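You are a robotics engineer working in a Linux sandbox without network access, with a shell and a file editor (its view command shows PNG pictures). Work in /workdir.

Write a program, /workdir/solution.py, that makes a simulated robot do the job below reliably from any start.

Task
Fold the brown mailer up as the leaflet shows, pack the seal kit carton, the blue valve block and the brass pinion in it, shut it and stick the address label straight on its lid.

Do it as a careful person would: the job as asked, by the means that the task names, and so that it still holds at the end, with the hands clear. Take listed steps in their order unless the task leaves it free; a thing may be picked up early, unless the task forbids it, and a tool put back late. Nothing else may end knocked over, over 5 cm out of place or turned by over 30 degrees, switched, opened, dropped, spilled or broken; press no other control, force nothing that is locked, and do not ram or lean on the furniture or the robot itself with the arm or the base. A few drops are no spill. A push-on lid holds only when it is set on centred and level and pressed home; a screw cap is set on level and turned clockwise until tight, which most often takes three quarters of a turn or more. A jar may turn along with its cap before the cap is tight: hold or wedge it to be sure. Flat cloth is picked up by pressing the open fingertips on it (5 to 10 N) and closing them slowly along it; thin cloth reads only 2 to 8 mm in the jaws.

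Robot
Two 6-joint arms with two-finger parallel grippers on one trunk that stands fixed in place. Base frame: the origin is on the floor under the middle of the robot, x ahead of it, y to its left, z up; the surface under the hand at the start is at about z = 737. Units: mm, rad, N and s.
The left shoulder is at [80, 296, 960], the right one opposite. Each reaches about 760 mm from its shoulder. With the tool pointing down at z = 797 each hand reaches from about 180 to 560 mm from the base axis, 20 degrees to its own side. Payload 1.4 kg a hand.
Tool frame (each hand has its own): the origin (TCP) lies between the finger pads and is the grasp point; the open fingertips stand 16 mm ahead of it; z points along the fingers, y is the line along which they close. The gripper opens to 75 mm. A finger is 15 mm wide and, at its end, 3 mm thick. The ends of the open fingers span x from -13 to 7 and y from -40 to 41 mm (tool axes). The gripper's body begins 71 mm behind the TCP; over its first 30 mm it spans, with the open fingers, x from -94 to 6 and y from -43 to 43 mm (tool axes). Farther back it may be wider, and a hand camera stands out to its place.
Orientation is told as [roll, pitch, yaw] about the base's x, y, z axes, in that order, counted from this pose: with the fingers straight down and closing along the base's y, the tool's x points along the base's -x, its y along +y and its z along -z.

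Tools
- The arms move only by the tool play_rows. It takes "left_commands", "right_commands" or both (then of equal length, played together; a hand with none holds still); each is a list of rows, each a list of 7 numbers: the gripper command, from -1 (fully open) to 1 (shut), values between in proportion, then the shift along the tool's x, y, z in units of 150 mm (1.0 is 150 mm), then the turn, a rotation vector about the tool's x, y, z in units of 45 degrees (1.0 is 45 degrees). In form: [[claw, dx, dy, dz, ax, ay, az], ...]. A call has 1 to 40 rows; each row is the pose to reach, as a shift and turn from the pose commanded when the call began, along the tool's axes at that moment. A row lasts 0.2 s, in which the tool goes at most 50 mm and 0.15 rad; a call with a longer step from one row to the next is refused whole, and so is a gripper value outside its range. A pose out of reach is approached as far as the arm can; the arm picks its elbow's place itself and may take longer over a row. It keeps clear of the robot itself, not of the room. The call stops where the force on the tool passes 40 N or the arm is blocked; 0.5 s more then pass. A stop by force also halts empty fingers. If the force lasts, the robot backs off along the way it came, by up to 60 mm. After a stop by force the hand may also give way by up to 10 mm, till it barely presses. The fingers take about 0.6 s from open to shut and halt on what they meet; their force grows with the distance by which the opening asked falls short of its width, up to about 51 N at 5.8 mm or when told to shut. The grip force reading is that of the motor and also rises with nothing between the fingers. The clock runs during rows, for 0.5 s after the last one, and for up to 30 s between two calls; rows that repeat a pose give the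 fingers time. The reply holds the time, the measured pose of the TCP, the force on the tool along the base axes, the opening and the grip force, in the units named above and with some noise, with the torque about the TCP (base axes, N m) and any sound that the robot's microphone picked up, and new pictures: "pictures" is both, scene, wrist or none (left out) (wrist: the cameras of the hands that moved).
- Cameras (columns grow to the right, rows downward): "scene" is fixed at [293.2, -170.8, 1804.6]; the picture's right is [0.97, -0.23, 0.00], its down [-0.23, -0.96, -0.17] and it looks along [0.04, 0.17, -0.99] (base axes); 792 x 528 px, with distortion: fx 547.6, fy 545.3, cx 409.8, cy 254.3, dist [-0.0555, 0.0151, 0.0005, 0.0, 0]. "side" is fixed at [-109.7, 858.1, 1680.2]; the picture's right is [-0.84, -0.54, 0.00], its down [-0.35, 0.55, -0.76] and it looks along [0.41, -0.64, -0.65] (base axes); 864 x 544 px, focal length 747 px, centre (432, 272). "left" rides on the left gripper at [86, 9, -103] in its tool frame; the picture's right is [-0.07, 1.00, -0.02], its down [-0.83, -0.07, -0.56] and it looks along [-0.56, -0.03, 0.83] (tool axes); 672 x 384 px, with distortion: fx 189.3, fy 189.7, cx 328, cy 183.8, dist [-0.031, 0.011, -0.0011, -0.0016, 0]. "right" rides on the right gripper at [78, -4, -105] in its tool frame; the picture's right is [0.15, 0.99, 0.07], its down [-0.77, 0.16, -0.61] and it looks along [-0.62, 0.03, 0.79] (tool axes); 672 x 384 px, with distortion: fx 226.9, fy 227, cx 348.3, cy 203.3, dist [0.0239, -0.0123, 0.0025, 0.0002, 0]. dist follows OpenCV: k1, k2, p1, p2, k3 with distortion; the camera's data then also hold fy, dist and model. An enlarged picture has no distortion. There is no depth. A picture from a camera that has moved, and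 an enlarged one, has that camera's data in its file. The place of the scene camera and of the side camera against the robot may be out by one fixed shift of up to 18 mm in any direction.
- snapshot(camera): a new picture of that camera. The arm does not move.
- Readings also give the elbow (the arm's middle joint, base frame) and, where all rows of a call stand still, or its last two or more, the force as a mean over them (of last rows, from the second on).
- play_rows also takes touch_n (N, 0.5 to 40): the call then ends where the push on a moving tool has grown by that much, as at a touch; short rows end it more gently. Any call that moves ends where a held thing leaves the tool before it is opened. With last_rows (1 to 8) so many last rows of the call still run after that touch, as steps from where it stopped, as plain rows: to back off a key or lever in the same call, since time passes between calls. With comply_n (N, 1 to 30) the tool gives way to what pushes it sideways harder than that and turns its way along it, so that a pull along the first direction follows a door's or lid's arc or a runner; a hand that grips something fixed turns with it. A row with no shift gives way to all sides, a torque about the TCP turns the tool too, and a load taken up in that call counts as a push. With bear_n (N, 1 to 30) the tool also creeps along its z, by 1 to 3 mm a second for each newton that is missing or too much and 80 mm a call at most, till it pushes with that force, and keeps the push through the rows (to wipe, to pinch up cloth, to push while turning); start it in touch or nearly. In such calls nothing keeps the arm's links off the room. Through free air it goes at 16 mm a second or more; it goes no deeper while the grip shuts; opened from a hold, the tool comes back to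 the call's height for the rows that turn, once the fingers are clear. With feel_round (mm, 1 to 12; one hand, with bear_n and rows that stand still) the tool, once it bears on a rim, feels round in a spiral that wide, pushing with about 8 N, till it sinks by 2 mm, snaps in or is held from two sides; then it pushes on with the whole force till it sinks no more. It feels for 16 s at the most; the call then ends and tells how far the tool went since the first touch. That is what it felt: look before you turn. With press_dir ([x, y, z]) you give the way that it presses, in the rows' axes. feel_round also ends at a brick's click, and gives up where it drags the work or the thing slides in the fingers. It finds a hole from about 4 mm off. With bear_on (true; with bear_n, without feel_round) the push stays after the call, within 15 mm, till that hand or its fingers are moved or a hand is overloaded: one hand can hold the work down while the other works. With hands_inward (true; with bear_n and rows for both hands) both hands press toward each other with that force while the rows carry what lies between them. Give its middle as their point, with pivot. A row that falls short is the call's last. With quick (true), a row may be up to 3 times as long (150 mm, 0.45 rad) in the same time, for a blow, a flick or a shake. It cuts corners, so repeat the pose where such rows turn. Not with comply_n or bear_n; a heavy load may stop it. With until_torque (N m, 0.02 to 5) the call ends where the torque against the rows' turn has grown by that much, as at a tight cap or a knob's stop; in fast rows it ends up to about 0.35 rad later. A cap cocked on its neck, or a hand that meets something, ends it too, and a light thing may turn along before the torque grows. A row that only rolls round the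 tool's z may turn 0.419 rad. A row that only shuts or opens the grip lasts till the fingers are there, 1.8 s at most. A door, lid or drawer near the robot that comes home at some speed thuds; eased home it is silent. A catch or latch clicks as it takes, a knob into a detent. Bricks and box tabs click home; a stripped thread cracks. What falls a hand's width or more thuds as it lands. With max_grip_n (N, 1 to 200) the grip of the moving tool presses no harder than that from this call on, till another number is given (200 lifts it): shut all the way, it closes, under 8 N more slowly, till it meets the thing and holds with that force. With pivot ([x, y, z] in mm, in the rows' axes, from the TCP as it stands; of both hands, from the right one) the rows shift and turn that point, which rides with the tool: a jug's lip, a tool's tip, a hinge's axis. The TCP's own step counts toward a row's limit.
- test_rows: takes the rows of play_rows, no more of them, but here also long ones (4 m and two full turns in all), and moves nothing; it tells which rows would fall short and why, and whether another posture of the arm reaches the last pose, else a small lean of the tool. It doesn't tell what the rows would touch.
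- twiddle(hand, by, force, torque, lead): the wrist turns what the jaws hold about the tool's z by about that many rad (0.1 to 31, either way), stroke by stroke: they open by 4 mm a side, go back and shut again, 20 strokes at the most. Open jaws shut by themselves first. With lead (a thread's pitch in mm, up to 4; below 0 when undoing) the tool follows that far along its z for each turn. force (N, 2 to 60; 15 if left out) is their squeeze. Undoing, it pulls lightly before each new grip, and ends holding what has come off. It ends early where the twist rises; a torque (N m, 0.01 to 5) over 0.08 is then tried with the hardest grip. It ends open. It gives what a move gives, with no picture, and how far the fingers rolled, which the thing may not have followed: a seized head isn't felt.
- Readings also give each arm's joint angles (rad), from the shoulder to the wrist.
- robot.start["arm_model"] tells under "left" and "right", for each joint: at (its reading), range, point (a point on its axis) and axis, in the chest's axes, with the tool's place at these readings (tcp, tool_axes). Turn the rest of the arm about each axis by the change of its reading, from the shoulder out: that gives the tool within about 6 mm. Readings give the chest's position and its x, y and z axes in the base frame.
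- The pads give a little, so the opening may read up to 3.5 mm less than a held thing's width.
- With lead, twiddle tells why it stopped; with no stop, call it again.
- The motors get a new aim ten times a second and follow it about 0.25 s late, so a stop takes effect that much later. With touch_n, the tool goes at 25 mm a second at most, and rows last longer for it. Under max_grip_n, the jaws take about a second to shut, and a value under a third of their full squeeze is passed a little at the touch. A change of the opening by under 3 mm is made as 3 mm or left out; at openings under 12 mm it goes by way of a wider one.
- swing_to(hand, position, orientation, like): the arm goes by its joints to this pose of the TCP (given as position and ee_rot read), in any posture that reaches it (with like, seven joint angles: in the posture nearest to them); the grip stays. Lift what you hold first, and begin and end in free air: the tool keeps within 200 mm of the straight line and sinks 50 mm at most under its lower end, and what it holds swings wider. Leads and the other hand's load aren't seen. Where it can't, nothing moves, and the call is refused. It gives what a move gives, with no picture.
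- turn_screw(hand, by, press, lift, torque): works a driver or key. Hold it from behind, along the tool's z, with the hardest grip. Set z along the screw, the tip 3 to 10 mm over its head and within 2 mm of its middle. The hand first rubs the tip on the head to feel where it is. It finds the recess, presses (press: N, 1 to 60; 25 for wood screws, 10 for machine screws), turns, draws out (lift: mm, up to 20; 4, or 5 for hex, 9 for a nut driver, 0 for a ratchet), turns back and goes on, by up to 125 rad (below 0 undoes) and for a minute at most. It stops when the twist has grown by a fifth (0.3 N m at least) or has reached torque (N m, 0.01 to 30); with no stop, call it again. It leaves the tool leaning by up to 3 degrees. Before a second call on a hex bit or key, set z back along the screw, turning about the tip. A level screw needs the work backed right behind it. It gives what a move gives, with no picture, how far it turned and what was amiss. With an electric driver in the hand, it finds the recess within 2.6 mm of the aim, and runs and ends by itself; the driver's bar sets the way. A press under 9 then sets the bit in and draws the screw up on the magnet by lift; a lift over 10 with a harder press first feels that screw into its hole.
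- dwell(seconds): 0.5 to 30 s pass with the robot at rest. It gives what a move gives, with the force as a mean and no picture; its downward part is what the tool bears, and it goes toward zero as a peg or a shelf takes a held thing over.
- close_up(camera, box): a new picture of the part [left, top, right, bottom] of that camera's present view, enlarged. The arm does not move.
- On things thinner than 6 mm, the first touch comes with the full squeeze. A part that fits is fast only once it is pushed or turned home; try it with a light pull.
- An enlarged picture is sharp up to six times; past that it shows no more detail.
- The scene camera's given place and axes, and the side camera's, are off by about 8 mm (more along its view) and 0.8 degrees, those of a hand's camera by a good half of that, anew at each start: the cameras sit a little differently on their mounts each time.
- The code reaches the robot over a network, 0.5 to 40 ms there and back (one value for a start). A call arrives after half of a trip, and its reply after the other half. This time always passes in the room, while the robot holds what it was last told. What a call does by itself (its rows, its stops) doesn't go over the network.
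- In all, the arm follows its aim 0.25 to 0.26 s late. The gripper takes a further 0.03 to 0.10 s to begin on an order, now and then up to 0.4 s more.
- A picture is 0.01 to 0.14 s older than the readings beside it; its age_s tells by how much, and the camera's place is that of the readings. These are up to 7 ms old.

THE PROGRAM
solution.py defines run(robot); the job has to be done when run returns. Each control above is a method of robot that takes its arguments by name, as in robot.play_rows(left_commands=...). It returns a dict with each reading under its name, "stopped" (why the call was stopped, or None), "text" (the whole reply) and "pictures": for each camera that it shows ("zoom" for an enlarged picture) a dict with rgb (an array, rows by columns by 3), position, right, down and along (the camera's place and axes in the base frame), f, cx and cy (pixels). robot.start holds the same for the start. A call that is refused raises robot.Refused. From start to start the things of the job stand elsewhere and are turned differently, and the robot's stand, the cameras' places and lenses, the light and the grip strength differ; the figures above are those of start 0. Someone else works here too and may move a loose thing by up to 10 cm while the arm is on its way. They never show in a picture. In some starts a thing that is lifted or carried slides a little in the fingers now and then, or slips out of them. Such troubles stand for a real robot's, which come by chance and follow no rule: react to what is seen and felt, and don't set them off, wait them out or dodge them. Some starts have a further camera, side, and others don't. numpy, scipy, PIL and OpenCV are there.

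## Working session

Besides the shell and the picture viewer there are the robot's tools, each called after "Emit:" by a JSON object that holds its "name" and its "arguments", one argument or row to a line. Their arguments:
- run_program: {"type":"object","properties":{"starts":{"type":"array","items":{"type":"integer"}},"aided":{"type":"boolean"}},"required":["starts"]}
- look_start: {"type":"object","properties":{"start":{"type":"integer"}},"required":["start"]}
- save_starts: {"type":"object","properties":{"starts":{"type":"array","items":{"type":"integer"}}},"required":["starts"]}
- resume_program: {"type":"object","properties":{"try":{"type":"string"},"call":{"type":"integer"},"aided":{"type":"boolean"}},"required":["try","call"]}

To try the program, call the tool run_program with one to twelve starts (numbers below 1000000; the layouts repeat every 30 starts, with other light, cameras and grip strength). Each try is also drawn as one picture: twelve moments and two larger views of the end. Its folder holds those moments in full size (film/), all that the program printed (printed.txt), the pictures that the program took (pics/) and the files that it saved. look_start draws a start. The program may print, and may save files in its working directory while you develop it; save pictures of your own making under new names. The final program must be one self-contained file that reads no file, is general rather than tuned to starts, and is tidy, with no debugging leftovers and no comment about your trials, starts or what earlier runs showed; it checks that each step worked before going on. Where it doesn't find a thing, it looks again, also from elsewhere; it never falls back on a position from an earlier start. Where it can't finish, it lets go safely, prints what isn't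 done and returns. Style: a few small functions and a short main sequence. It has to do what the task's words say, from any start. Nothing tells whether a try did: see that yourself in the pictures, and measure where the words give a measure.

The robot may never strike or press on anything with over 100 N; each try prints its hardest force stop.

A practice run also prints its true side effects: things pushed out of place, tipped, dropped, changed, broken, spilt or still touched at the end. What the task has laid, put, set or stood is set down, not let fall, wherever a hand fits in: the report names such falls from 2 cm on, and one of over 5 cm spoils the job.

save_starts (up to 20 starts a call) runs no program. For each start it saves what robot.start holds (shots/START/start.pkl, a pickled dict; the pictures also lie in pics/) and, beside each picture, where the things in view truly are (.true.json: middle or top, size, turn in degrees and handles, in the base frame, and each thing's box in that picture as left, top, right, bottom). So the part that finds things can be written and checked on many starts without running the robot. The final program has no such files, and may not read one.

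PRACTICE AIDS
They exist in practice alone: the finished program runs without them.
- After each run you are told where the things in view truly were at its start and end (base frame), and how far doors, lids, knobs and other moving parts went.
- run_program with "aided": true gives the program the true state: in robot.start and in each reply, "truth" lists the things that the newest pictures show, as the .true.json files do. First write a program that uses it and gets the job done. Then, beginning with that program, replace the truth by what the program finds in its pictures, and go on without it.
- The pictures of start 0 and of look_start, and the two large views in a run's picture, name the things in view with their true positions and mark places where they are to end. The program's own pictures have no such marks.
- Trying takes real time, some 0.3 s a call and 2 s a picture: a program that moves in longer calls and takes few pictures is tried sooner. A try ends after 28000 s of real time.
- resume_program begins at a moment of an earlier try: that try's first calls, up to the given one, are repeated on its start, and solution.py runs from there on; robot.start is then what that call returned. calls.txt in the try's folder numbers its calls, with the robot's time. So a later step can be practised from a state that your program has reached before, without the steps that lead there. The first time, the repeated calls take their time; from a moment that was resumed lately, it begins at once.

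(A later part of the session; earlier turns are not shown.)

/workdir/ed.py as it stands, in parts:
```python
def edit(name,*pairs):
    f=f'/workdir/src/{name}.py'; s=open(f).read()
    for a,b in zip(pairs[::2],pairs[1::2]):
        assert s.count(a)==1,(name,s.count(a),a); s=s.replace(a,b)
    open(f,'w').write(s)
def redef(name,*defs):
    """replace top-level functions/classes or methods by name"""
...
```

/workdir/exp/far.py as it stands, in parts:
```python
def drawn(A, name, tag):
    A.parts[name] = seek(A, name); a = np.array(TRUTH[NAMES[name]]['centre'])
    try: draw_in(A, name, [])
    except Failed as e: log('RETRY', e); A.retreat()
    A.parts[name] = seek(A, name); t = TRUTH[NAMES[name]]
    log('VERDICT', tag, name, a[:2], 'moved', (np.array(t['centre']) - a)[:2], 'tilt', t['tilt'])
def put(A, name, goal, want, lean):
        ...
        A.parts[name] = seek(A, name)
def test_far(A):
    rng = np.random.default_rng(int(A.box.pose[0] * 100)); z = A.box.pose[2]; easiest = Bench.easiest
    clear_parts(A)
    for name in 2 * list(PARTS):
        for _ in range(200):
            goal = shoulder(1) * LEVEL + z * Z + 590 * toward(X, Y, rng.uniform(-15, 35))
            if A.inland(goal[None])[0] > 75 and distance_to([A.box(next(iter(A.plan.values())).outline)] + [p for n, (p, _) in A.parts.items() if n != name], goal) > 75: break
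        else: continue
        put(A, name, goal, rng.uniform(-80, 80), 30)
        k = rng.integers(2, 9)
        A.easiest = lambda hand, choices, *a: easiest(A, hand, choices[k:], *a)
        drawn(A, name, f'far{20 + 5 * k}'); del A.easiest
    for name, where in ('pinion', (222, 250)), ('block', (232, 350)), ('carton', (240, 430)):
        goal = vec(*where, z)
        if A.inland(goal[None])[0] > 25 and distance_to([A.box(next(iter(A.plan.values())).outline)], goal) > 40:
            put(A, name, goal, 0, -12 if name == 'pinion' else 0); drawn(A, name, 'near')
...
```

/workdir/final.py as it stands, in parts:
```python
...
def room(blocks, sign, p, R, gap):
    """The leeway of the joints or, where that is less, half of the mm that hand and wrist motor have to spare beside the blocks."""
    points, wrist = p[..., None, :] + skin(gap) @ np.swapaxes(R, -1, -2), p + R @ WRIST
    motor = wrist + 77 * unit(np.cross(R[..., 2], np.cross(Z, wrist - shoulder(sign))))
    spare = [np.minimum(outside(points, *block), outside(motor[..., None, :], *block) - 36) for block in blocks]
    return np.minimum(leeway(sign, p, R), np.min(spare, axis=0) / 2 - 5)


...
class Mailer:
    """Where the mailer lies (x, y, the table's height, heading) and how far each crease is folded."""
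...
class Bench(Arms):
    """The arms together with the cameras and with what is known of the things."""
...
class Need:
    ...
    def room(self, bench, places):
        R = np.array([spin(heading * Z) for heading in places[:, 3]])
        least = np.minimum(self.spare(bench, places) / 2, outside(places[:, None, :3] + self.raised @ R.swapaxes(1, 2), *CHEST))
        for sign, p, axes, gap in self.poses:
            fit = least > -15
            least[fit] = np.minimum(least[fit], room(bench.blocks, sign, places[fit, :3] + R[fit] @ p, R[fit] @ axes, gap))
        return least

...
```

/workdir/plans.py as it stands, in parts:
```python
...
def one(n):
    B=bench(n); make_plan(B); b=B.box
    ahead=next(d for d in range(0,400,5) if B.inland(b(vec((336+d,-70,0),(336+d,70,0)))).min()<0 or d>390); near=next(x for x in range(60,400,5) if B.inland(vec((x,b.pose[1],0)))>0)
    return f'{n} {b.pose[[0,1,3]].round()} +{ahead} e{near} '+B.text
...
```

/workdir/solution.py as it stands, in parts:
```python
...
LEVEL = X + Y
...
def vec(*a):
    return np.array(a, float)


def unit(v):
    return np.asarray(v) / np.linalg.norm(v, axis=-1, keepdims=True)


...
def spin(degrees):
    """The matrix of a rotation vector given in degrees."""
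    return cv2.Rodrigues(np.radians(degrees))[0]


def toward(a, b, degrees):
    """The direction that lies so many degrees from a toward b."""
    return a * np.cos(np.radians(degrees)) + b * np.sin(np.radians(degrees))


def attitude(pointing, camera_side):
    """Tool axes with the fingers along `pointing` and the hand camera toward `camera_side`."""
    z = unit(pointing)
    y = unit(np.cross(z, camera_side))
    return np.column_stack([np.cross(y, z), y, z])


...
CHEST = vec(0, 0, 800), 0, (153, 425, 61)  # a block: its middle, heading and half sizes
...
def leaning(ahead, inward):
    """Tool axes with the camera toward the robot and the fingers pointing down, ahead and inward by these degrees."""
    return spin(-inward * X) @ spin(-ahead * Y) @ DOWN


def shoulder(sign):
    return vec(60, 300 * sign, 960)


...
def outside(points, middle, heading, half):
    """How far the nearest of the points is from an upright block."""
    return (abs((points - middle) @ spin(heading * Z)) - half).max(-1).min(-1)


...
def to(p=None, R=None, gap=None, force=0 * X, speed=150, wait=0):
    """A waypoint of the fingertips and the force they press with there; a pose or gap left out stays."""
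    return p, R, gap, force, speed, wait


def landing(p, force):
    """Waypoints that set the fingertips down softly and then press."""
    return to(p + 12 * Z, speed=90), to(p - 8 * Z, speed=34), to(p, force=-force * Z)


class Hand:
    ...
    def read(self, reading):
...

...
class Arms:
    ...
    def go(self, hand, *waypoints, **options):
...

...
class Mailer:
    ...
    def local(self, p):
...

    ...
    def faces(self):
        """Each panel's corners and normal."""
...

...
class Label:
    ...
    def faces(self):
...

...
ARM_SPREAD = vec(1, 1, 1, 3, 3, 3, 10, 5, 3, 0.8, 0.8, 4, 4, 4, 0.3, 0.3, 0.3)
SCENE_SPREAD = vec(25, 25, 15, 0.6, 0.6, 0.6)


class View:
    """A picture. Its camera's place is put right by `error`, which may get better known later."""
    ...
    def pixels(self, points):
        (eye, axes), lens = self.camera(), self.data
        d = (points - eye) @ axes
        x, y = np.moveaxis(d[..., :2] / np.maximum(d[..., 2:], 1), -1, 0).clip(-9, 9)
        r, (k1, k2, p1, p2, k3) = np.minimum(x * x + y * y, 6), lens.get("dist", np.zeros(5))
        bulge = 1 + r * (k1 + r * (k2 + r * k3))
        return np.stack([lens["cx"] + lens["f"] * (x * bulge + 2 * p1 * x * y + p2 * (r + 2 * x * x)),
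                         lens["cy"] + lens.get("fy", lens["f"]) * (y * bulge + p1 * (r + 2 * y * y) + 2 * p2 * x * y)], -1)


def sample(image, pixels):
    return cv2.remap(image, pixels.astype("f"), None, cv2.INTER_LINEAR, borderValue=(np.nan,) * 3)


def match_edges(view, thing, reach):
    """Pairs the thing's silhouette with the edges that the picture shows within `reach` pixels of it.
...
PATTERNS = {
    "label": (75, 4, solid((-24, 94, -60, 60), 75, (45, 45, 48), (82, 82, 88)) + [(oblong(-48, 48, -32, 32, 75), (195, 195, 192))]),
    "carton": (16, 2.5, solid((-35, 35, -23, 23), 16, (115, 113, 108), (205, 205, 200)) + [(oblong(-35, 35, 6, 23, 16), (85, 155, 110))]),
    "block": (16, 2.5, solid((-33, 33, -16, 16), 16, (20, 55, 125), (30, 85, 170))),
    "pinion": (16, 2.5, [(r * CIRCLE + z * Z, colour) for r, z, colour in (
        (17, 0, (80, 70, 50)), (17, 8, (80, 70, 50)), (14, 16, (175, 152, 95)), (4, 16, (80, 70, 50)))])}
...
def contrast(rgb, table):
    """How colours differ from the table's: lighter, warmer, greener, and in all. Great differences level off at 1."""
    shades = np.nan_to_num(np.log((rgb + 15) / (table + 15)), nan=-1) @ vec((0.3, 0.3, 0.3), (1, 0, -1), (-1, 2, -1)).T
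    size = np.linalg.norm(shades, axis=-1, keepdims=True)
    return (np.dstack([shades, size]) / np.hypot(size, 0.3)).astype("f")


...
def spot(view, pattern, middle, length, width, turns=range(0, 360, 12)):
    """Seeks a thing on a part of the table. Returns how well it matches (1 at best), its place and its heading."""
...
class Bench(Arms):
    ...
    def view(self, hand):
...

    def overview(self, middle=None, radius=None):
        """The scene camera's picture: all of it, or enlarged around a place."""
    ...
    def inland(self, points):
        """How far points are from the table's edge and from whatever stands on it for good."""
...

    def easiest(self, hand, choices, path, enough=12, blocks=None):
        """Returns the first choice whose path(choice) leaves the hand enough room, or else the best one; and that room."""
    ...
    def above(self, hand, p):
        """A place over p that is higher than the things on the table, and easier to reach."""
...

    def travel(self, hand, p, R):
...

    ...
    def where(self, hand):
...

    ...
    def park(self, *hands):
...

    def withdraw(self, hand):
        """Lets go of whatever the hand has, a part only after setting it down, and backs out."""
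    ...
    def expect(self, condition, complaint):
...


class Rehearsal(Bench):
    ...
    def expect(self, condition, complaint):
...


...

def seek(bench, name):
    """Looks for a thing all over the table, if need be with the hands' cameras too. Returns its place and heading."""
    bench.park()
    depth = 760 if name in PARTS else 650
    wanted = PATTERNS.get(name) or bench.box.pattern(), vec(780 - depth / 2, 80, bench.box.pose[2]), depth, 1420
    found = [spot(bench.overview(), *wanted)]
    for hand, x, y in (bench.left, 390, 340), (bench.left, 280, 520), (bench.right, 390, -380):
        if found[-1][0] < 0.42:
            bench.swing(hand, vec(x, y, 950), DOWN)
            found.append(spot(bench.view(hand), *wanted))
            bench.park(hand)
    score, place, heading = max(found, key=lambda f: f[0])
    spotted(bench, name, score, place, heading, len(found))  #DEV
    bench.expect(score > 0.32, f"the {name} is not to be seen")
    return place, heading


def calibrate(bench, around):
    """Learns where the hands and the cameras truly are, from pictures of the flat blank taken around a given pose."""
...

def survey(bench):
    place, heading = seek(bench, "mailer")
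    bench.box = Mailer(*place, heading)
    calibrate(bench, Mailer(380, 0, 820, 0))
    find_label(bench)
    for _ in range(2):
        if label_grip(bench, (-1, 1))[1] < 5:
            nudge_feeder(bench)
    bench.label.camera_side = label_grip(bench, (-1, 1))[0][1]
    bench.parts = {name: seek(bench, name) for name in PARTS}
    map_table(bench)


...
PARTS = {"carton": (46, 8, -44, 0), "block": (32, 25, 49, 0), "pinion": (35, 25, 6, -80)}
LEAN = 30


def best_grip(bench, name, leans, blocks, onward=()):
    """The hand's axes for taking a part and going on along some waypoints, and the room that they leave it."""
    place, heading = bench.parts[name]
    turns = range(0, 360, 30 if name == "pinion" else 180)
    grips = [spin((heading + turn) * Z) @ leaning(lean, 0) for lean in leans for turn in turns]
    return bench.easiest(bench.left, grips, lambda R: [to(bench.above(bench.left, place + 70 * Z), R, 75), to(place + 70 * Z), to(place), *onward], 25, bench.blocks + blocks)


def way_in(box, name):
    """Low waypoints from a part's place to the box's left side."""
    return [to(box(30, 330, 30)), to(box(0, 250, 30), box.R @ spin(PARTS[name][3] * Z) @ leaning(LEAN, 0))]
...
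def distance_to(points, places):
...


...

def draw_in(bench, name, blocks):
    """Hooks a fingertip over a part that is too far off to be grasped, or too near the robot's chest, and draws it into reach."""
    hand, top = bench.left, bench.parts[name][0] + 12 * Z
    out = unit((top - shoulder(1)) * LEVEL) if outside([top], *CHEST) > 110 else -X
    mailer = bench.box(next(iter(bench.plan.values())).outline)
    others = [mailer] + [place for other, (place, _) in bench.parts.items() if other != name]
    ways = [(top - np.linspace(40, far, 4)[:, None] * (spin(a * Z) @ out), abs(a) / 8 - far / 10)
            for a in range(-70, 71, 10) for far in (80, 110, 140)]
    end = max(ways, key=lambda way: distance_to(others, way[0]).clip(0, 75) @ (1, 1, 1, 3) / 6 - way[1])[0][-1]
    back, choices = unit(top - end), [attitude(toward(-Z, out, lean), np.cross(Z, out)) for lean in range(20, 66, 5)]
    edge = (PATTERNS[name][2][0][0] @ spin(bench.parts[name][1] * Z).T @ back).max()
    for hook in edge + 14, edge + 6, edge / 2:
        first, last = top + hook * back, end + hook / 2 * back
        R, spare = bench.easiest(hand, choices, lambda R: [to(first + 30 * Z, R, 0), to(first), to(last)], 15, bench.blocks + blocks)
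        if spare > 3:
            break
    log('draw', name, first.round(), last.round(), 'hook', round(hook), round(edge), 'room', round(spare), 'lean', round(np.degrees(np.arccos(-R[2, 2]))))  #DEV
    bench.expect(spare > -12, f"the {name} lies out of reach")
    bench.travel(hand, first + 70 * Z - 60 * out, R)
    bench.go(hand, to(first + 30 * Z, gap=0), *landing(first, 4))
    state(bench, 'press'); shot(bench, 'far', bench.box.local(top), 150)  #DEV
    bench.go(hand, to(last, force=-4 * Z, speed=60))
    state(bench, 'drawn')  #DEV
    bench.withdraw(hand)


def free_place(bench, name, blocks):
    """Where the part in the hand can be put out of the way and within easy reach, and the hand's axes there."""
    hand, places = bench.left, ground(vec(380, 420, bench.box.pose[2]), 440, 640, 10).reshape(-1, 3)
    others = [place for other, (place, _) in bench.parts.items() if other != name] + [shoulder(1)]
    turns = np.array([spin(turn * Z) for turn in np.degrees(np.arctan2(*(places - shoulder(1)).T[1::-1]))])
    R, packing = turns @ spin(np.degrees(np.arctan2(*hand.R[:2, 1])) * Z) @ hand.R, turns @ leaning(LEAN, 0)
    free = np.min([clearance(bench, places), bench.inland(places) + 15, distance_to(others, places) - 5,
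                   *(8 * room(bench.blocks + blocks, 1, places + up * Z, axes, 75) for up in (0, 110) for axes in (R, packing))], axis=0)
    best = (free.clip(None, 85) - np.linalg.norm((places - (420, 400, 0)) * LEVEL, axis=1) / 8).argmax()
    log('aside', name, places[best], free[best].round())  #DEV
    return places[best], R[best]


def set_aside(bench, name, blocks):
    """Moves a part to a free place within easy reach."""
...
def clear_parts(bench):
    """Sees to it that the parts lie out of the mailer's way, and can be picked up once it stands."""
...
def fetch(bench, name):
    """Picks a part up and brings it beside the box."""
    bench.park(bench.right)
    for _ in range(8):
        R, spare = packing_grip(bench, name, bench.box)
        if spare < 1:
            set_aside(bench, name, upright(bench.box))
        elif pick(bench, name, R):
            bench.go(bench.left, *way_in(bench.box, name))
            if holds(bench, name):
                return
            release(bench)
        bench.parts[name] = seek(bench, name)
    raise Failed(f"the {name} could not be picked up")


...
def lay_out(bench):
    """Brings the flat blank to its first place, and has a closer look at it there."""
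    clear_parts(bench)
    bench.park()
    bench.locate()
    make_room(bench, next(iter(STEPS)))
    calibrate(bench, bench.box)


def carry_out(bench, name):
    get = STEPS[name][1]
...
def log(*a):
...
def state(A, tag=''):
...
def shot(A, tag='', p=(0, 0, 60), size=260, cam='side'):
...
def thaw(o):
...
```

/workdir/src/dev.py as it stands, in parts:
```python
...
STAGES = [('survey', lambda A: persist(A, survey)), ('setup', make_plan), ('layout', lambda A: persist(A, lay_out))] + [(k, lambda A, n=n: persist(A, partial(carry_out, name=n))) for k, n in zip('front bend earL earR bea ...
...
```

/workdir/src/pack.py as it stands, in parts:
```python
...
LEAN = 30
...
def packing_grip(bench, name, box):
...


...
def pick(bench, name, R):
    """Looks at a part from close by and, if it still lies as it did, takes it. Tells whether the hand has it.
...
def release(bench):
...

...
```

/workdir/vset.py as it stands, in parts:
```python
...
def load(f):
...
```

```bash
cd /workdir && cat ed.py && python3 - <<'E'
exec(open('/workdir/ed.py').read())
edit('vision',
'''                         lens["cy"] + lens.get("fy", lens["f"]) * (y * bulge + p1 * (r + 2 * y * y) + 2 * p2 * x * y)], -1)
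''',
'''                         lens["cy"] + lens.get("fy", lens["f"]) * (y * bulge + p1 * (r + 2 * y * y) + 2 * p2 * x * y)], -1)

    def blot_out(self, solids):
        """Marks the things with these corners, so that they count as bare table."""
        for corners in solids:
            cv2.fillConvexPoly(self.rgb, cv2.convexHull(np.int32(self.pixels(corners) * 16)), (BLOT,) * 3, shift=4)
        return self
''',
'''SCENE_SPREAD = vec(25, 25, 15, 0.6, 0.6, 0.6)
''','''SCENE_SPREAD = vec(25, 25, 15, 0.6, 0.6, 0.6)
BLOT = 1e6  # lighter than any colour
''',
'''    shades = np.nan_to_num(np.log((rgb + 15) / (table + 15)), nan=-1) @''',
'''    rgb = np.where(rgb > 300, table, rgb)
    shades = np.nan_to_num(np.log((rgb + 15) / (table + 15)), nan=-1) @''')
edit('find',
'''def seek(bench, name):
    """Looks for a thing all over the table, if need be with the hands' cameras too. Returns its place and heading."""
''','''def corners_of(bench, name):
    (place, heading), (height, _, faces) = bench.parts[name], PATTERNS[name]
    return place + np.vstack([faces[0][0], faces[0][0] + height * Z]) @ spin(heading * Z).T


def neighbours(bench, name):
    return [corners_of(bench, other) for other in bench.parts if other != name]


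def seek(bench, name):
    """Looks for a thing all over the table; if need be right beside the other things, and with the hands' cameras.
    Returns its place and heading."""
''',
'''    found = [spot(bench.overview(), *wanted)]
''','''    view = bench.overview()
    found = [spot(view, *wanted)]
    if name in PARTS and found[-1][0] < 0.5:
        found.append(spot(view.blot_out(neighbours(bench, name) + [corners for corners, _ in bench.box.faces()]), *wanted))
''',
'''        if found[-1][0] < 0.42:
''','''        if max(score for score, *_ in found) < 0.42:
''',
'''def survey(bench):
''','''def find_parts(bench):
    for name in PARTS:
        bench.parts[name] = seek(bench, name)


def survey(bench):
''',
'''    bench.parts = {name: seek(bench, name) for name in PARTS}
''','''    find_parts(bench)
''')
edit('main',
'''    """Brings the flat blank to its first place, and has a closer look at it there."""
''','''    """Brings the flat blank to its first place, and has a closer look at it and at the parts there."""
''',
'''    calibrate(bench, bench.box)
''','''    calibrate(bench, bench.box)
    find_parts(bench)
    clear_parts(bench)
''')
redef('pack','''def best_grip(bench, name, leans, blocks, onward=()):
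    """The hand's axes for taking a part and going on along some waypoints, and the room that they leave it."""
    place, heading = bench.parts[name]
    turns = range(0, 360, 30 if name == "pinion" else 180)
    grips = [spin((heading + turn) * Z) @ leaning(lean, 0) for lean in leans for turn in turns]
    grips = [R for R in grips if not crowded(bench, name, R)]
    if not grips:
        return None, 0
    return bench.easiest(bench.left, grips, lambda R: [to(bench.above(bench.left, place + 70 * Z), R, 75), to(place + 70 * Z), to(place), *onward], 25, bench.blocks + blocks)
''','''def draw_in(bench, name, blocks):
    """Hooks a fingertip over a part that is too far off to be grasped, or too near the robot's chest or another part, and draws it away."""
    hand, top = bench.left, bench.parts[name][0] + 12 * Z
    out = unit((top - shoulder(1)) * LEVEL) if outside([top], *CHEST) > 110 else -X
    way = clear_way(bench, name, -out)
    behind = top + unit(way) * (((corners_of(bench, name) - top) @ unit(way)).min() - 5)
    choices = [attitude(toward(-Z, out, lean), np.cross(Z, out)) for lean in range(5, 66, 5)]
    for hook in behind + 12 * out, behind + 3 * out, (behind + top) / 2:
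        R, spare = bench.easiest(hand, choices, lambda R: [to(hook + 30 * Z, R, 0), to(hook), to(hook + way)], 15, bench.blocks + blocks)
        if spare > 3:
            break
    log('draw', name, top[:2].round(), 'hook', (hook - top)[:2].round(), 'way', way[:2].round(), 'room', round(spare), 'lean', round(np.degrees(np.arccos(-R[2, 2]))))  #DEV
    bench.expect(spare > -12, f"the {name} lies out of reach")
    bench.travel(hand, hook + 70 * Z - 60 * out, R)
    bench.go(hand, to(hook + 30 * Z, gap=0), *landing(hook, 4))
    state(bench, 'press'); shot(bench, 'far', bench.box.local(top), 150)  #DEV
    bench.go(hand, to(hook + way, force=-4 * Z, speed=60))
    state(bench, 'drawn')  #DEV
    bench.withdraw(hand)
''')
edit('pack',
'''def best_grip(''','''def crowded(bench, name, R):
    """Whether another part lies where a finger would come down beside this one."""
    tips = bench.parts[name][0] + np.outer((-1, 1), R[:, 1]) * (PARTS[name][0] / 2 + 16)
    return any(cv2.pointPolygonTest(cv2.convexHull(np.float32(corners[:, :2])), tip[:2], True) > -4
               for corners in neighbours(bench, name) for tip in tips)


def best_grip(''',
'''def draw_in(''','''def clear_way(bench, name, about):
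    """A shift of a part in about this direction that brings it nearer to where it is handy, and keeps it off the other things."""
    place = bench.parts[name][0]
    others = [bench.box(next(iter(bench.plan.values())).outline)] + [corners.mean(0) for corners in neighbours(bench, name)]

    def merit(way):
        points = place + np.outer((0.3, 0.55, 0.8, 1), way)
        free = np.minimum(distance_to(others, points), bench.inland(points) + 30).clip(0, 85)
        return free @ (1, 1, 1, 3) / 6 - np.linalg.norm((place + way - HANDY) * LEVEL) / 12 + 12 * unit(way) @ about

    return max((far * spin(angle * Z) @ about for angle in range(-70, 71, 10) for far in (60, 85, 110, 140)), key=merit)


def draw_in(''',
'''LEAN = 30
''','''LEAN, HANDY = 30, vec(420, 400, 0)
''',
'''    others = [place for other, (place, _) in bench.parts.items() if other != name] + [shoulder(1)]
''','''    others = [corners.mean(0) for corners in neighbours(bench, name)] + [shoulder(1)]
''',
'''(places - (420, 400, 0))''','''(places - HANDY)''',
'''        if spare < 1:
            set_aside(''','''        if spare < 1:
            bench.park()
            set_aside(''')
E
./mk && cat > t13.py <<'E'
import sys,glob,json,pickle,zlib,cv2,numpy as np,re
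import solution as S
np.set_printoptions(precision=0,suppress=True)
class B: pass
def pic(f):
    c={k:(np.array(v) if isinstance(v,list) else v) for k,v in json.load(open(f[:-3]+'json')).items()}; c['rgb']=cv2.imread(f)[...,::-1]; return c
for d,which in [a.split(':') for a in sys.argv[1:]]:
    r=S.thaw(pickle.loads(zlib.decompress(open(f'runs/{d}/ck_layout.pkl','rb').read()))['rest']); b=B(); b.__dict__.update(r)
    f=sorted(glob.glob(f'runs/{d}/pics/*_scene.png'))[int(which)]; out=[]
    for name in S.PARTS:
        w=S.PATTERNS[name],S.vec(400,80,b.box.pose[2]),760,1420
        v=S.View(pic(f),b.scene_error); a=S.spot(v,*w)
        c=S.spot(v.blot_out(S.neighbours(b,name)+[k for k,_ in b.box.faces()]),*w)
        b.parts[name]=(a if a[0]>=.5 or a[0]>c[0] else c)[1:]
        out.append(f'{name} {a[0]:.2f} {c[0]:.2f} d{np.linalg.norm(a[1]-c[1]):.0f}')
    v.blot_out([S.corners_of(b,'pinion')])
    print(d,*out,'| false',*(f'{S.spot(v,S.PATTERNS[n],*w[1:])[0]:.2f}' for n in S.PARTS),flush=True)
E
python3 t13.py 121_start113:-1 121_start302:-1 121_start251:-7 $(ls runs | grep -E '^(102|107)_' | sed 's/$/:4/')
```

```text
def edit(name,*pairs):
    f=f'/workdir/src/{name}.py'; s=open(f).read()
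    for a,b in zip(pairs[::2],pairs[1::2]):
        assert s.count(a)==1,(name,s.count(a),a); s=s.replace(a,b)
    open(f,'w').write(s)
def redef(name,*defs):
    """replace top-level functions/classes or methods by name"""
    import re
    f=f'/workdir/src/{name}.py'; s=open(f).read()
    for d in defs:
        d=d.strip('\n'); ind=re.match(' *',d)[0]; head=re.match(r' *(def|class) \w+',d)[0]
        m=re.search('^'+head+r'[(:].*\n(('+ind+r' +.*)?\n)*',s,re.M); assert m,head
        tail=m[0][len(m[0].rstrip('\n')):]; s=s[:m.start()]+d+tail+s[m.end():]
    open(f,'w').write(s)
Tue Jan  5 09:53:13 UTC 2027
121_start113 carton 0.72 0.72 d0 block 0.70 0.70 d0 pinion 0.40 0.65 d3 | false 0.22 0.19 0.36
121_start302 carton 0.47 0.47 d0 block 0.68 0.68 d0 pinion 0.21 0.47 d272 | false 0.20 0.29 0.27
121_start251 carton 0.59 0.35 d3 block 0.43 0.43 d0 pinion 0.41 0.46 d1 | false 0.13 0.14 0.20
102_start234 carton 0.69 0.69 d0 block 0.72 0.72 d0 pinion 0.76 0.76 d0 | false 0.20 0.20 0.28
102_start240 carton 0.64 0.64 d0 block 0.66 0.66 d0 pinion 0.53 0.53 d0 | false 0.23 0.52 0.17
102_start241 carton 0.61 0.60 d0 block 0.72 0.70 d0 pinion 0.77 0.77 d0 | false 0.18 0.35 0.24
102_start242 carton 0.69 0.69 d0 block 0.82 0.82 d0 pinion 0.62 0.62 d0 | false 0.18 0.24 0.27
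102_start243 carton 0.61 0.68 d0 block 0.84 0.84 d0 pinion 0.74 0.74 d0 | false 0.12 0.27 0.19
102_start244 carton 0.67 0.67 d0 block 0.72 0.72 d0 pinion 0.70 0.70 d0 | false 0.19 0.22 0.18
102_start245 carton 0.67 0.67 d0 block 0.79 0.79 d0 pinion 0.78 0.78 d0 | false 0.19 0.22 0.24
102_start249 carton 0.74 0.74 d0 block 0.77 0.77 d0 pinion 0.77 0.77 d0 | false 0.32 0.18 0.17
102_start250 carton 0.76 0.76 d0 block 0.75 0.75 d0 pinion 0.55 0.55 d0 | false 0.30 0.22 0.22
102_start251 carton 0.72 0.72 d0 block 0.71 0.72 d1 pinion 0.59 0.59 d0 | false 0.14 0.21 0.21
102_start268 carton 0.75 0.75 d0 block 0.78 0.78 d0 pinion 0.81 0.81 d0 | false 0.29 0.18 0.16
102_start269 carton 0.68 0.68 d0 block 0.78 0.78 d0 pinion 0.51 0.54 d2 | false 0.18 0.20 0.21
Still running in the background as job /tmp/bash_jobs.1000/6d32140708e1 (pid 13070).
```

```bash
cd /workdir; J=/tmp/bash_jobs.1000/6d32140708e1; cat $J/rc 2>/dev/null; tail -n +17 $J/stdout; cat $J/stderr | tail -n 5; git status 2>/dev/null | head -3; diff <(cat old/src_115/*.py) <(cat src/*.py) | grep -c '^[<>]'
```

```text
121_start302 carton 0.47 0.47 d0 block 0.68 0.68 d0 pinion 0.21 0.47 d272 | false 0.20 0.29 0.27
121_start251 carton 0.59 0.35 d3 block 0.43 0.43 d0 pinion 0.41 0.46 d1 | false 0.13 0.14 0.20
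102_start234 carton 0.69 0.69 d0 block 0.72 0.72 d0 pinion 0.76 0.76 d0 | false 0.20 0.20 0.28
102_start240 carton 0.64 0.64 d0 block 0.66 0.66 d0 pinion 0.53 0.53 d0 | false 0.23 0.52 0.17
102_start241 carton 0.61 0.60 d0 block 0.72 0.70 d0 pinion 0.77 0.77 d0 | false 0.18 0.35 0.24
102_start242 carton 0.69 0.69 d0 block 0.82 0.82 d0 pinion 0.62 0.62 d0 | false 0.18 0.24 0.27
102_start243 carton 0.61 0.68 d0 block 0.84 0.84 d0 pinion 0.74 0.74 d0 | false 0.12 0.27 0.19
102_start244 carton 0.67 0.67 d0 block 0.72 0.72 d0 pinion 0.70 0.70 d0 | false 0.19 0.22 0.18
102_start245 carton 0.67 0.67 d0 block 0.79 0.79 d0 pinion 0.78 0.78 d0 | false 0.19 0.22 0.24
102_start249 carton 0.74 0.74 d0 block 0.77 0.77 d0 pinion 0.77 0.77 d0 | false 0.32 0.18 0.17
102_start250 carton 0.76 0.76 d0 block 0.75 0.75 d0 pinion 0.55 0.55 d0 | false 0.30 0.22 0.22
102_start251 carton 0.72 0.72 d0 block 0.71 0.72 d1 pinion 0.59 0.59 d0 | false 0.14 0.21 0.21
102_start268 carton 0.75 0.75 d0 block 0.78 0.78 d0 pinion 0.81 0.81 d0 | false 0.29 0.18 0.16
102_start269 carton 0.68 0.68 d0 block 0.78 0.78 d0 pinion 0.51 0.54 d2 | false 0.18 0.20 0.21
107_start218 carton 0.75 0.75 d0 block 0.70 0.70 d0 pinion 0.55 0.55 d0 | false 0.23 0.31 0.35
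107_start226 carton 0.80 0.80 d0 block 0.83 0.83 d0 pinion 0.70 0.70 d0 | false 0.23 0.21 0.20
107_start229 carton 0.74 0.74 d0 block 0.74 0.74 d0 pinion 0.72 0.72 d0 | false 0.24 0.20 0.18
107_start242 carton 0.69 0.69 d0 block 0.82 0.82 d0 pinion 0.62 0.62 d0 | false 0.18 0.24 0.26
107_start249 carton 0.74 0.74 d0 block 0.77 0.77 d0 pinion 0.77 0.77 d0 | false 0.29 0.19 0.18
107_start252 carton 0.63 0.63 d0 block 0.71 0.71 d0 pinion 0.65 0.65 d0 | false 0.17 0.27 0.18
107_start253 carton 0.73 0.73 d0 block 0.82 0.82 d0 pinion 0.58 0.58 d0 | false 0.31 0.16 0.20
107_start254 carton 0.67 0.66 d0 block 0.74 0.73 d0 pinion 0.55 0.55 d0 | false 0.22 0.25 0.20
107_start255 carton 0.73 0.73 d0 block 0.67 0.71 d1 pinion 0.66 0.66 d0 | false 0.21 0.24 0.21
107_start257 carton 0.69 0.69 d0 block 0.82 0.82 d0 pinion 0.75 0.75 d0 | false 0.15 0.18 0.29
95
```

```bash
cd /workdir && J=/tmp/bash_jobs.1000/6d32140708e1; [ -f $J/rc ] || kill -- -$(cat $J/pid); python3 - <<'E'
s=open('/workdir/exp/far.py').read()
s=s[:s.index('def test_far')]+'''def test_crowd(A):
    rng = np.random.default_rng(int(A.box.pose[0] * 100)); z = A.box.pose[2]; easiest = Bench.easiest
    clear_parts(A)
    for name, other, gap in ('pinion', 'block', 38), ('carton', 'block', 44), ('pinion', 'carton', 45):
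        place, heading = A.parts[other]
        for _ in range(3):
            R = best_grip(A, name, (15, LEAN, 0), [])[0]
            if R is not None and pick(A, name, R): break
            A.parts[name] = seek(A, name)
        else: log('RETRY no pick'); continue
        rest = [A.box(next(iter(A.plan.values())).outline)] + [p for n, (p, _) in A.parts.items() if n not in (name, other)]
        side = max((s * toward(Y, -X, heading) for s in (1, -1)), key=lambda u: min(distance_to(rest, place + gap * u), A.inland((place + gap * u)[None])[0] + 30))
        R = A.left.R; now = np.degrees(np.arctan2(R[1, 1], R[0, 1])) - 90
        want = heading + (90 if name == 'pinion' else 0) - now
        d = max(((want + k + 180) % 360 - 180 for k in (0, 180)), key=lambda d: min(room(A.blocks, 1, place + gap * side + u * Z, spin(d * Z) @ R, 55) for u in (0, 110)) - abs(d) / 30)
        A.go(A.left, to(A.left.p + 20 * Z), to(place + (gap + 25) * side + 45 * Z, spin(d * Z) @ R), to(place + (gap + 25) * side + 2 * Z), to(place + gap * side, speed=60)); release(A)
        find_parts(A); log('VERDICT crowded', name, other, np.linalg.norm(A.parts[name][0] - A.parts[other][0]).round())
        clear_parts(A); find_parts(A); clear_parts(A)
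        log('VERDICT cleared', *(f"{n} {p[:2].round()} {packing_grip(A, n, Mailer(*A.plan['pack the ' + n].place))[1]:.0f}" for n, (p, _) in A.parts.items()))
    for name in PARTS:
        for _ in range(200):
            goal = shoulder(1) * LEVEL + z * Z + 590 * toward(X, Y, rng.uniform(-15, 15))
            if A.inland(goal[None])[0] > 75 and distance_to([A.box(next(iter(A.plan.values())).outline)] + [p for n, (p, _) in A.parts.items() if n != name], goal) > 70: break
        else: continue
        put(A, name, goal, rng.uniform(-80, 80), 30)
        k = rng.integers(6, 12)
        A.easiest = lambda hand, choices, *a: easiest(A, hand, choices[k:], *a)
        drawn(A, name, f'far{5 + 5 * k}'); del A.easiest
STAGES[2:] = [('layout', test_crowd)]
'''
open('/workdir/exp/crowd.py','w').write(s)
E
./mk exp/crowd.py
```

```text
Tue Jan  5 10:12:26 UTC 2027
```

Emit:
{"name": "run_program", "arguments": {
  "starts": [113,251,302,86],
  "aided": true
}}

```text
start 113: the program ran to its end; ended at 385 s after 176 calls; force stops 0; side effects: sp seals on the floor; picture: runs/122_start113/film.png
truly, at the start (base frame, mm): brown mailer middle [398.0, 85.0, 741.0], turned -74.0 degrees; seal kit carton middle [375.0, 445.0, 748.0], turned -70.0 degrees; brown mailer inside top [402.0, 86.0, 742.0], turned -74.0 degrees; blue valve block middle [726.0, 424.0, 747.0], turned 169.0 degrees; brass pinion middle [438.0, 317.0, 748.0], turned -149.0 degrees; address label middle [338.0, -362.0, 814.0], turned -127.0 degrees; brown mailer right front ear middle [338.0, -73.0, 741.0], turned to -0.0 degrees (shut 90.0, open 0.0); brown mailer front wall middle [299.0, 56.0, 741.0], turned to 0.0 degrees (shut 90.0, open 0.0); brown mailer right outer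 wall middle [438.0, -54.0, 741.0], turned to -0.0 degrees (shut 90.0, open 0.0); brown mailer right wall top middle [449.0, -93.0, 741.0], turned to 0.0 degrees (shut 90.0, open 0.0); brown mailer left wall top middle [347.0, 263.0, 741.0], turned to 0.0 degrees (shut 90.0, open 0.0); brown mailer left outer wall middle [358.0, 224.0, 741.0], turned to 0.0 degrees (shut 90.0, open 0.0); brown mailer left inner wall middle [336.0, 300.0, 741.0], turned to 0.0 degrees (shut 90.0, open 0.0); brown mailer left front ear middle [263.0, 187.0, 741.0], turned to -0.0 degrees (shut 90.0, open 0.0); brown mailer right inner wall middle [460.0, -130.0, 741.0], turned to 0.0 degrees (shut 90.0, open 0.0); brown mailer left back ear middle [458.0, 243.0, 741.0], turned to 0.0 degrees (shut 90.0, open 0.0)
truly, at the end (base frame, mm): brown mailer middle [398.0, 85.0, 741.0], turned -74.0 degrees; seal kit carton middle [603.0, 343.0, 8.0], turned 0.0 degrees; brown mailer inside top [402.0, 86.0, 742.0], turned -74.0 degrees; blue valve block middle [446.0, 383.0, 747.0], turned -167.0 degrees; brass pinion middle [349.0, 481.0, 748.0], turned 0.0 degrees; address label middle [338.0, -362.0, 814.0], turned -127.0 degrees; brown mailer left inner wall middle [336.0, 300.0, 741.0], turned to 0.0 degrees (shut 90.0, open 0.0); brown mailer left wall top middle [347.0, 263.0, 741.0], turned to 0.0 degrees (shut 90.0, open 0.0); brown mailer left outer wall middle [358.0, 224.0, 741.0], turned to 0.0 degrees (shut 90.0, open 0.0); brown mailer left front ear middle [263.0, 187.0, 741.0], turned to -0.0 degrees (shut 90.0, open 0.0); brown mailer left back ear middle [458.0, 243.0, 741.0], turned to 0.0 degrees (shut 90.0, open 0.0); brown mailer left lid wing middle [561.0, 261.0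, 741.0], turned to 0.0 degrees (shut 90.0, open 0.0); brown mailer front wall middle [299.0, 56.0, 741.0], turned to 0.0 degrees (shut 90.0, open 0.0); brown mailer back wall middle [497.0, 113.0, 741.0], turned to -0.0 degrees (shut 90.0, open 0.0); brown mailer lid middle [595.0, 142.0, 741.0], turned to -0.0 degrees (shut 90.0, open 0.0); label feeder middle [366.0, -383.0, 777.0], turned -127.0 degrees
truly, parts that move: brown mailer right front ear turns from 90 (shut) to 0 (open) degrees: -0 at the start, -0 to -0 on the way, -0 at the end; brown mailer front wall turns from 90 (shut) to 0 (open) degrees: 0 at the start, 0 to 0 on the way, 0 at the end; brown mailer right outer wall turns from 90 (shut) to 0 (open) degrees: -0 at the start, -0 to -0 on the way, -0 at the end; brown mailer right wall top turns from 90 (shut) to 0 (open) degrees: 0 at the start, 0 to 0 on the way, 0 at the end; brown mailer left wall top turns from 90 (shut) to 0 (open) degrees: 0 at the start, 0 to 0 on the way, 0 at the end; brown mailer left outer wall turns from 90 (shut) to 0 (open) degrees: 0 at the start, 0 to 0 on the way, 0 at the end; brown mailer left inner wall turns from 90 (shut) to 0 (open) degrees: 0 at the start, 0 to 0 on the way, 0 at the end; brown mailer left front ear turns from 90 (shut) to 0 (open) degrees: -0 at the start, -0 to -0 on the way, -0 at the end

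start 251: the program ran to its end; ended at 436 s after 199 calls; force stops 0; side effects: none; picture: runs/122_start251/film.png
truly, at the start (base frame, mm): brown mailer middle [410.0, 33.0, 736.0], turned -107.0 degrees; seal kit carton middle [727.0, 216.0, 743.0], turned 135.0 degrees; brown mailer inside top [414.0, 32.0, 738.0], turned -107.0 degrees; blue valve block middle [365.0, 266.0, 743.0], turned -28.0 degrees; brass pinion middle [548.0, 351.0, 743.0], turned 35.0 degrees; address label middle [557.0, -424.0, 810.0], turned -86.0 degrees; brown mailer right front ear middle [273.0, -66.0, 736.0], turned to -0.0 degrees (shut 90.0, open 0.0); brown mailer left front ear middle [353.0, 192.0, 736.0], turned to -0.0 degrees (shut 90.0, open 0.0); brown mailer right outer wall middle [367.0, -106.0, 736.0], turned to -0.0 degrees (shut 90.0, open 0.0); brown mailer left wall top middle [465.0, 210.0, 736.0], turned to 0.0 degrees (shut 90.0, open 0.0); brown mailer front wall middle [312.0, 63.0, 736.0], turned to 0.0 degrees (shut 90.0, open 0.0); brown mailer left inner wall middle [477.0, 247.0, 736.0], turned to 0.0 degrees (shut 90.0, open 0.0); brown mailer left outer wall middle [453.0, 171.0, 736.0], turned to 0.0 degrees (shut 90.0, open 0.0); brown mailer right wall top middle [355.0, -144.0, 736.0], turned to 0.0 degrees (shut 90.0, open 0.0); brown mailer right inner wall middle [344.0, -181.0, 736.0], turned to 0.0 degrees (shut 90.0, open 0.0); brown mailer right back ear middle [467.0, -126.0, 736.0], turned to 0.0 degrees (shut 90.0, open 0.0)
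truly, at the end (base frame, mm): brown mailer middle [410.0, 33.0, 736.0], turned -107.0 degrees; seal kit carton middle [640.0, 250.0, 743.0], turned 172.0 degrees; brown mailer inside top [414.0, 32.0, 738.0], turned -107.0 degrees; blue valve block middle [505.0, 445.0, 743.0], turned -8.0 degrees; brass pinion middle [533.0, 368.0, 743.0], turned -180.0 degrees; address label middle [557.0, -424.0, 810.0], turned -86.0 degrees
truly, parts that move: brown mailer right front ear turns from 90 (shut) to 0 (open) degrees: -0 at the start, -0 to -0 on the way, -0 at the end; brown mailer left front ear turns from 90 (shut) to 0 (open) degrees: -0 at the start, -0 to -0 on the way, -0 at the end; brown mailer right outer wall turns from 90 (shut) to 0 (open) degrees: -0 at the start, -0 to -0 on the way, -0 at the end; brown mailer left wall top turns from 90 (shut) to 0 (open) degrees: 0 at the start, 0 to 0 on the way, 0 at the end; brown mailer front wall turns from 90 (shut) to 0 (open) degrees: 0 at the start, 0 to 0 on the way, 0 at the end; brown mailer left inner wall turns from 90 (shut) to 0 (open) degrees: 0 at the start, 0 to 0 on the way, 0 at the end; brown mailer left outer wall turns from 90 (shut) to 0 (open) degrees: 0 at the start, 0 to 0 on the way, 0 at the end; brown mailer right wall top turns from 90 (shut) to 0 (open) degrees: 0 at the start, 0 to 0 on the way, 0 at the end

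start 302: the program ran to its end; ended at 598 s after 284 calls; force stops 0; side effects: none; picture: runs/122_start302/film.png
truly, at the start (base frame, mm): brown mailer middle [339.0, 9.0, 745.0], turned -102.0 degrees; seal kit carton middle [327.0, 343.0, 751.0], turned 134.0 degrees; brown mailer inside top [343.0, 8.0, 746.0], turned -102.0 degrees; blue valve block middle [507.0, 269.0, 752.0], turned -164.0 degrees; brass pinion middle [207.0, 251.0, 752.0], turned 103.0 degrees; address label middle [367.0, -453.0, 818.0], turned -61.0 degrees; brown mailer left inner wall middle [384.0, 229.0, 745.0], turned to 0.0 degrees (shut 90.0, open 0.0); brown mailer left wall top middle [376.0, 190.0, 745.0], turned to 0.0 degrees (shut 90.0, open 0.0); brown mailer left outer wall middle [368.0, 151.0, 745.0], turned to 0.0 degrees (shut 90.0, open 0.0); brown mailer right front ear middle [212.0, -103.0, 745.0], turned to -0.0 degrees (shut 90.0, open 0.0); brown mailer front wall middle [238.0, 30.0, 745.0], turned to 0.0 degrees (shut 90.0, open 0.0); brown mailer right outer wall middle [310.0, -133.0, 745.0], turned to -0.0 degrees (shut 90.0, open 0.0); brown mailer left front ear middle [266.0, 162.0, 745.0], turned to -0.0 degrees (shut 90.0, open 0.0); brown mailer right wall top middle [302.0, -172.0, 745.0], turned to 0.0 degrees (shut 90.0, open 0.0); brown mailer left back ear middle [465.0, 121.0, 745.0], turned to 0.0 degrees (shut 90.0, open 0.0); brown mailer right inner wall middle [294.0, -210.0, 745.0], turned to 0.0 degrees (shut 90.0, open 0.0)
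truly, at the end (base frame, mm): brown mailer middle [339.0, 9.0, 745.0], turned -102.0 degrees; seal kit carton middle [536.0, 296.0, 751.0], turned -176.0 degrees; brown mailer inside top [343.0, 8.0, 746.0], turned -102.0 degrees; blue valve block middle [629.0, 361.0, 752.0], turned 172.0 degrees; brass pinion middle [469.0, 418.0, 752.0], turned 90.0 degrees; address label middle [367.0, -453.0, 818.0], turned -61.0 degrees
truly, parts that move: brown mailer left inner wall turns from 90 (shut) to 0 (open) degrees: 0 at the start, 0 to 0 on the way, 0 at the end; brown mailer left wall top turns from 90 (shut) to 0 (open) degrees: 0 at the start, 0 to 0 on the way, 0 at the end; brown mailer left outer wall turns from 90 (shut) to 0 (open) degrees: 0 at the start, 0 to 0 on the way, 0 at the end; brown mailer right front ear turns from 90 (shut) to 0 (open) degrees: -0 at the start, -0 to -0 on the way, -0 at the end; brown mailer front wall turns from 90 (shut) to 0 (open) degrees: 0 at the start, 0 to 0 on the way, 0 at the end; brown mailer right outer wall turns from 90 (shut) to 0 (open) degrees: -0 at the start, -0 to -0 on the way, -0 at the end; brown mailer left front ear turns from 90 (shut) to 0 (open) degrees: -0 at the start, -0 to -0 on the way, -0 at the end; brown mailer right wall top turns from 90 (shut) to 0 (open) degrees: 0 at the start, 0 to 0 on the way, 0 at the end

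start 86: the program ran to its end; ended at 542 s after 257 calls; force stops 0; side effects: none; picture: runs/122_start86/film.png
truly, at the start (base frame, mm): brown mailer middle [433.0, -78.0, 737.0], turned -120.0 degrees; seal kit carton middle [518.0, 272.0, 743.0], turned -140.0 degrees; brown mailer inside top [436.0, -80.0, 738.0], turned -120.0 degrees; blue valve block middle [701.0, 46.0, 743.0], turned -153.0 degrees; brass pinion middle [405.0, 202.0, 744.0], turned -98.0 degrees; address label middle [463.0, -495.0, 810.0], turned -114.0 degrees; brown mailer right outer wall middle [361.0, -204.0, 737.0], turned to -0.0 degrees (shut 90.0, open 0.0); brown mailer right wall top middle [341.0, -238.0, 737.0], turned to 0.0 degrees (shut 90.0, open 0.0); brown mailer right front ear middle [277.0, -144.0, 737.0], turned to -0.0 degrees (shut 90.0, open 0.0); brown mailer right inner wall middle [321.0, -272.0, 737.0], turned to 0.0 degrees (shut 90.0, open 0.0); brown mailer right back ear middle [454.0, -246.0, 737.0], turned to 0.0 degrees (shut 90.0, open 0.0); brown mailer front wall middle [344.0, -27.0, 737.0], turned to 0.0 degrees (shut 90.0, open 0.0); brown mailer back wall middle [522.0, -129.0, 737.0], turned to -0.0 degrees (shut 90.0, open 0.0); brown mailer right lid wing middle [549.0, -288.0, 737.0], turned to 0.0 degrees (shut 90.0, open 0.0); brown mailer lid middle [610.0, -180.0, 737.0], turned to -0.0 degrees (shut 90.0, open 0.0); brown mailer left outer wall middle [505.0, 48.0, 737.0], turned to 0.0 degrees (shut 90.0, open 0.0)
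truly, at the end (base frame, mm): brown mailer middle [433.0, -78.0, 737.0], turned -120.0 degrees; seal kit carton middle [632.0, 253.0, 743.0], turned 159.0 degrees; brown mailer inside top [436.0, -80.0, 738.0], turned -120.0 degrees; blue valve block middle [487.0, 417.0, 743.0], turned -178.0 degrees; brass pinion middle [503.0, 323.0, 744.0], turned -119.0 degrees; address label middle [463.0, -495.0, 810.0], turned -114.0 degrees
truly, parts that move: brown mailer right outer wall turns from 90 (shut) to 0 (open) degrees: -0 at the start, -0 to -0 on the way, -0 at the end; brown mailer right wall top turns from 90 (shut) to 0 (open) degrees: 0 at the start, 0 to 0 on the way, 0 at the end; brown mailer right front ear turns from 90 (shut) to 0 (open) degrees: -0 at the start, -0 to -0 on the way, -0 at the end; brown mailer right inner wall turns from 90 (shut) to 0 (open) degrees: 0 at the start, 0 to 0 on the way, 0 at the end; brown mailer right back ear turns from 90 (shut) to 0 (open) degrees: 0 at the start, 0 to 0 on the way, 0 at the end; brown mailer front wall turns from 90 (shut) to 0 (open) degrees: 0 at the start, 0 to 0 on the way, 0 at the end; brown mailer back wall turns from 90 (shut) to 0 (open) degrees: -0 at the start, -0 to -0 on the way, -0 at the end; brown mailer right lid wing turns from 90 (shut) to 0 (open) degrees: 0 at the start, 0 to 0 on the way, 0 at the end
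```

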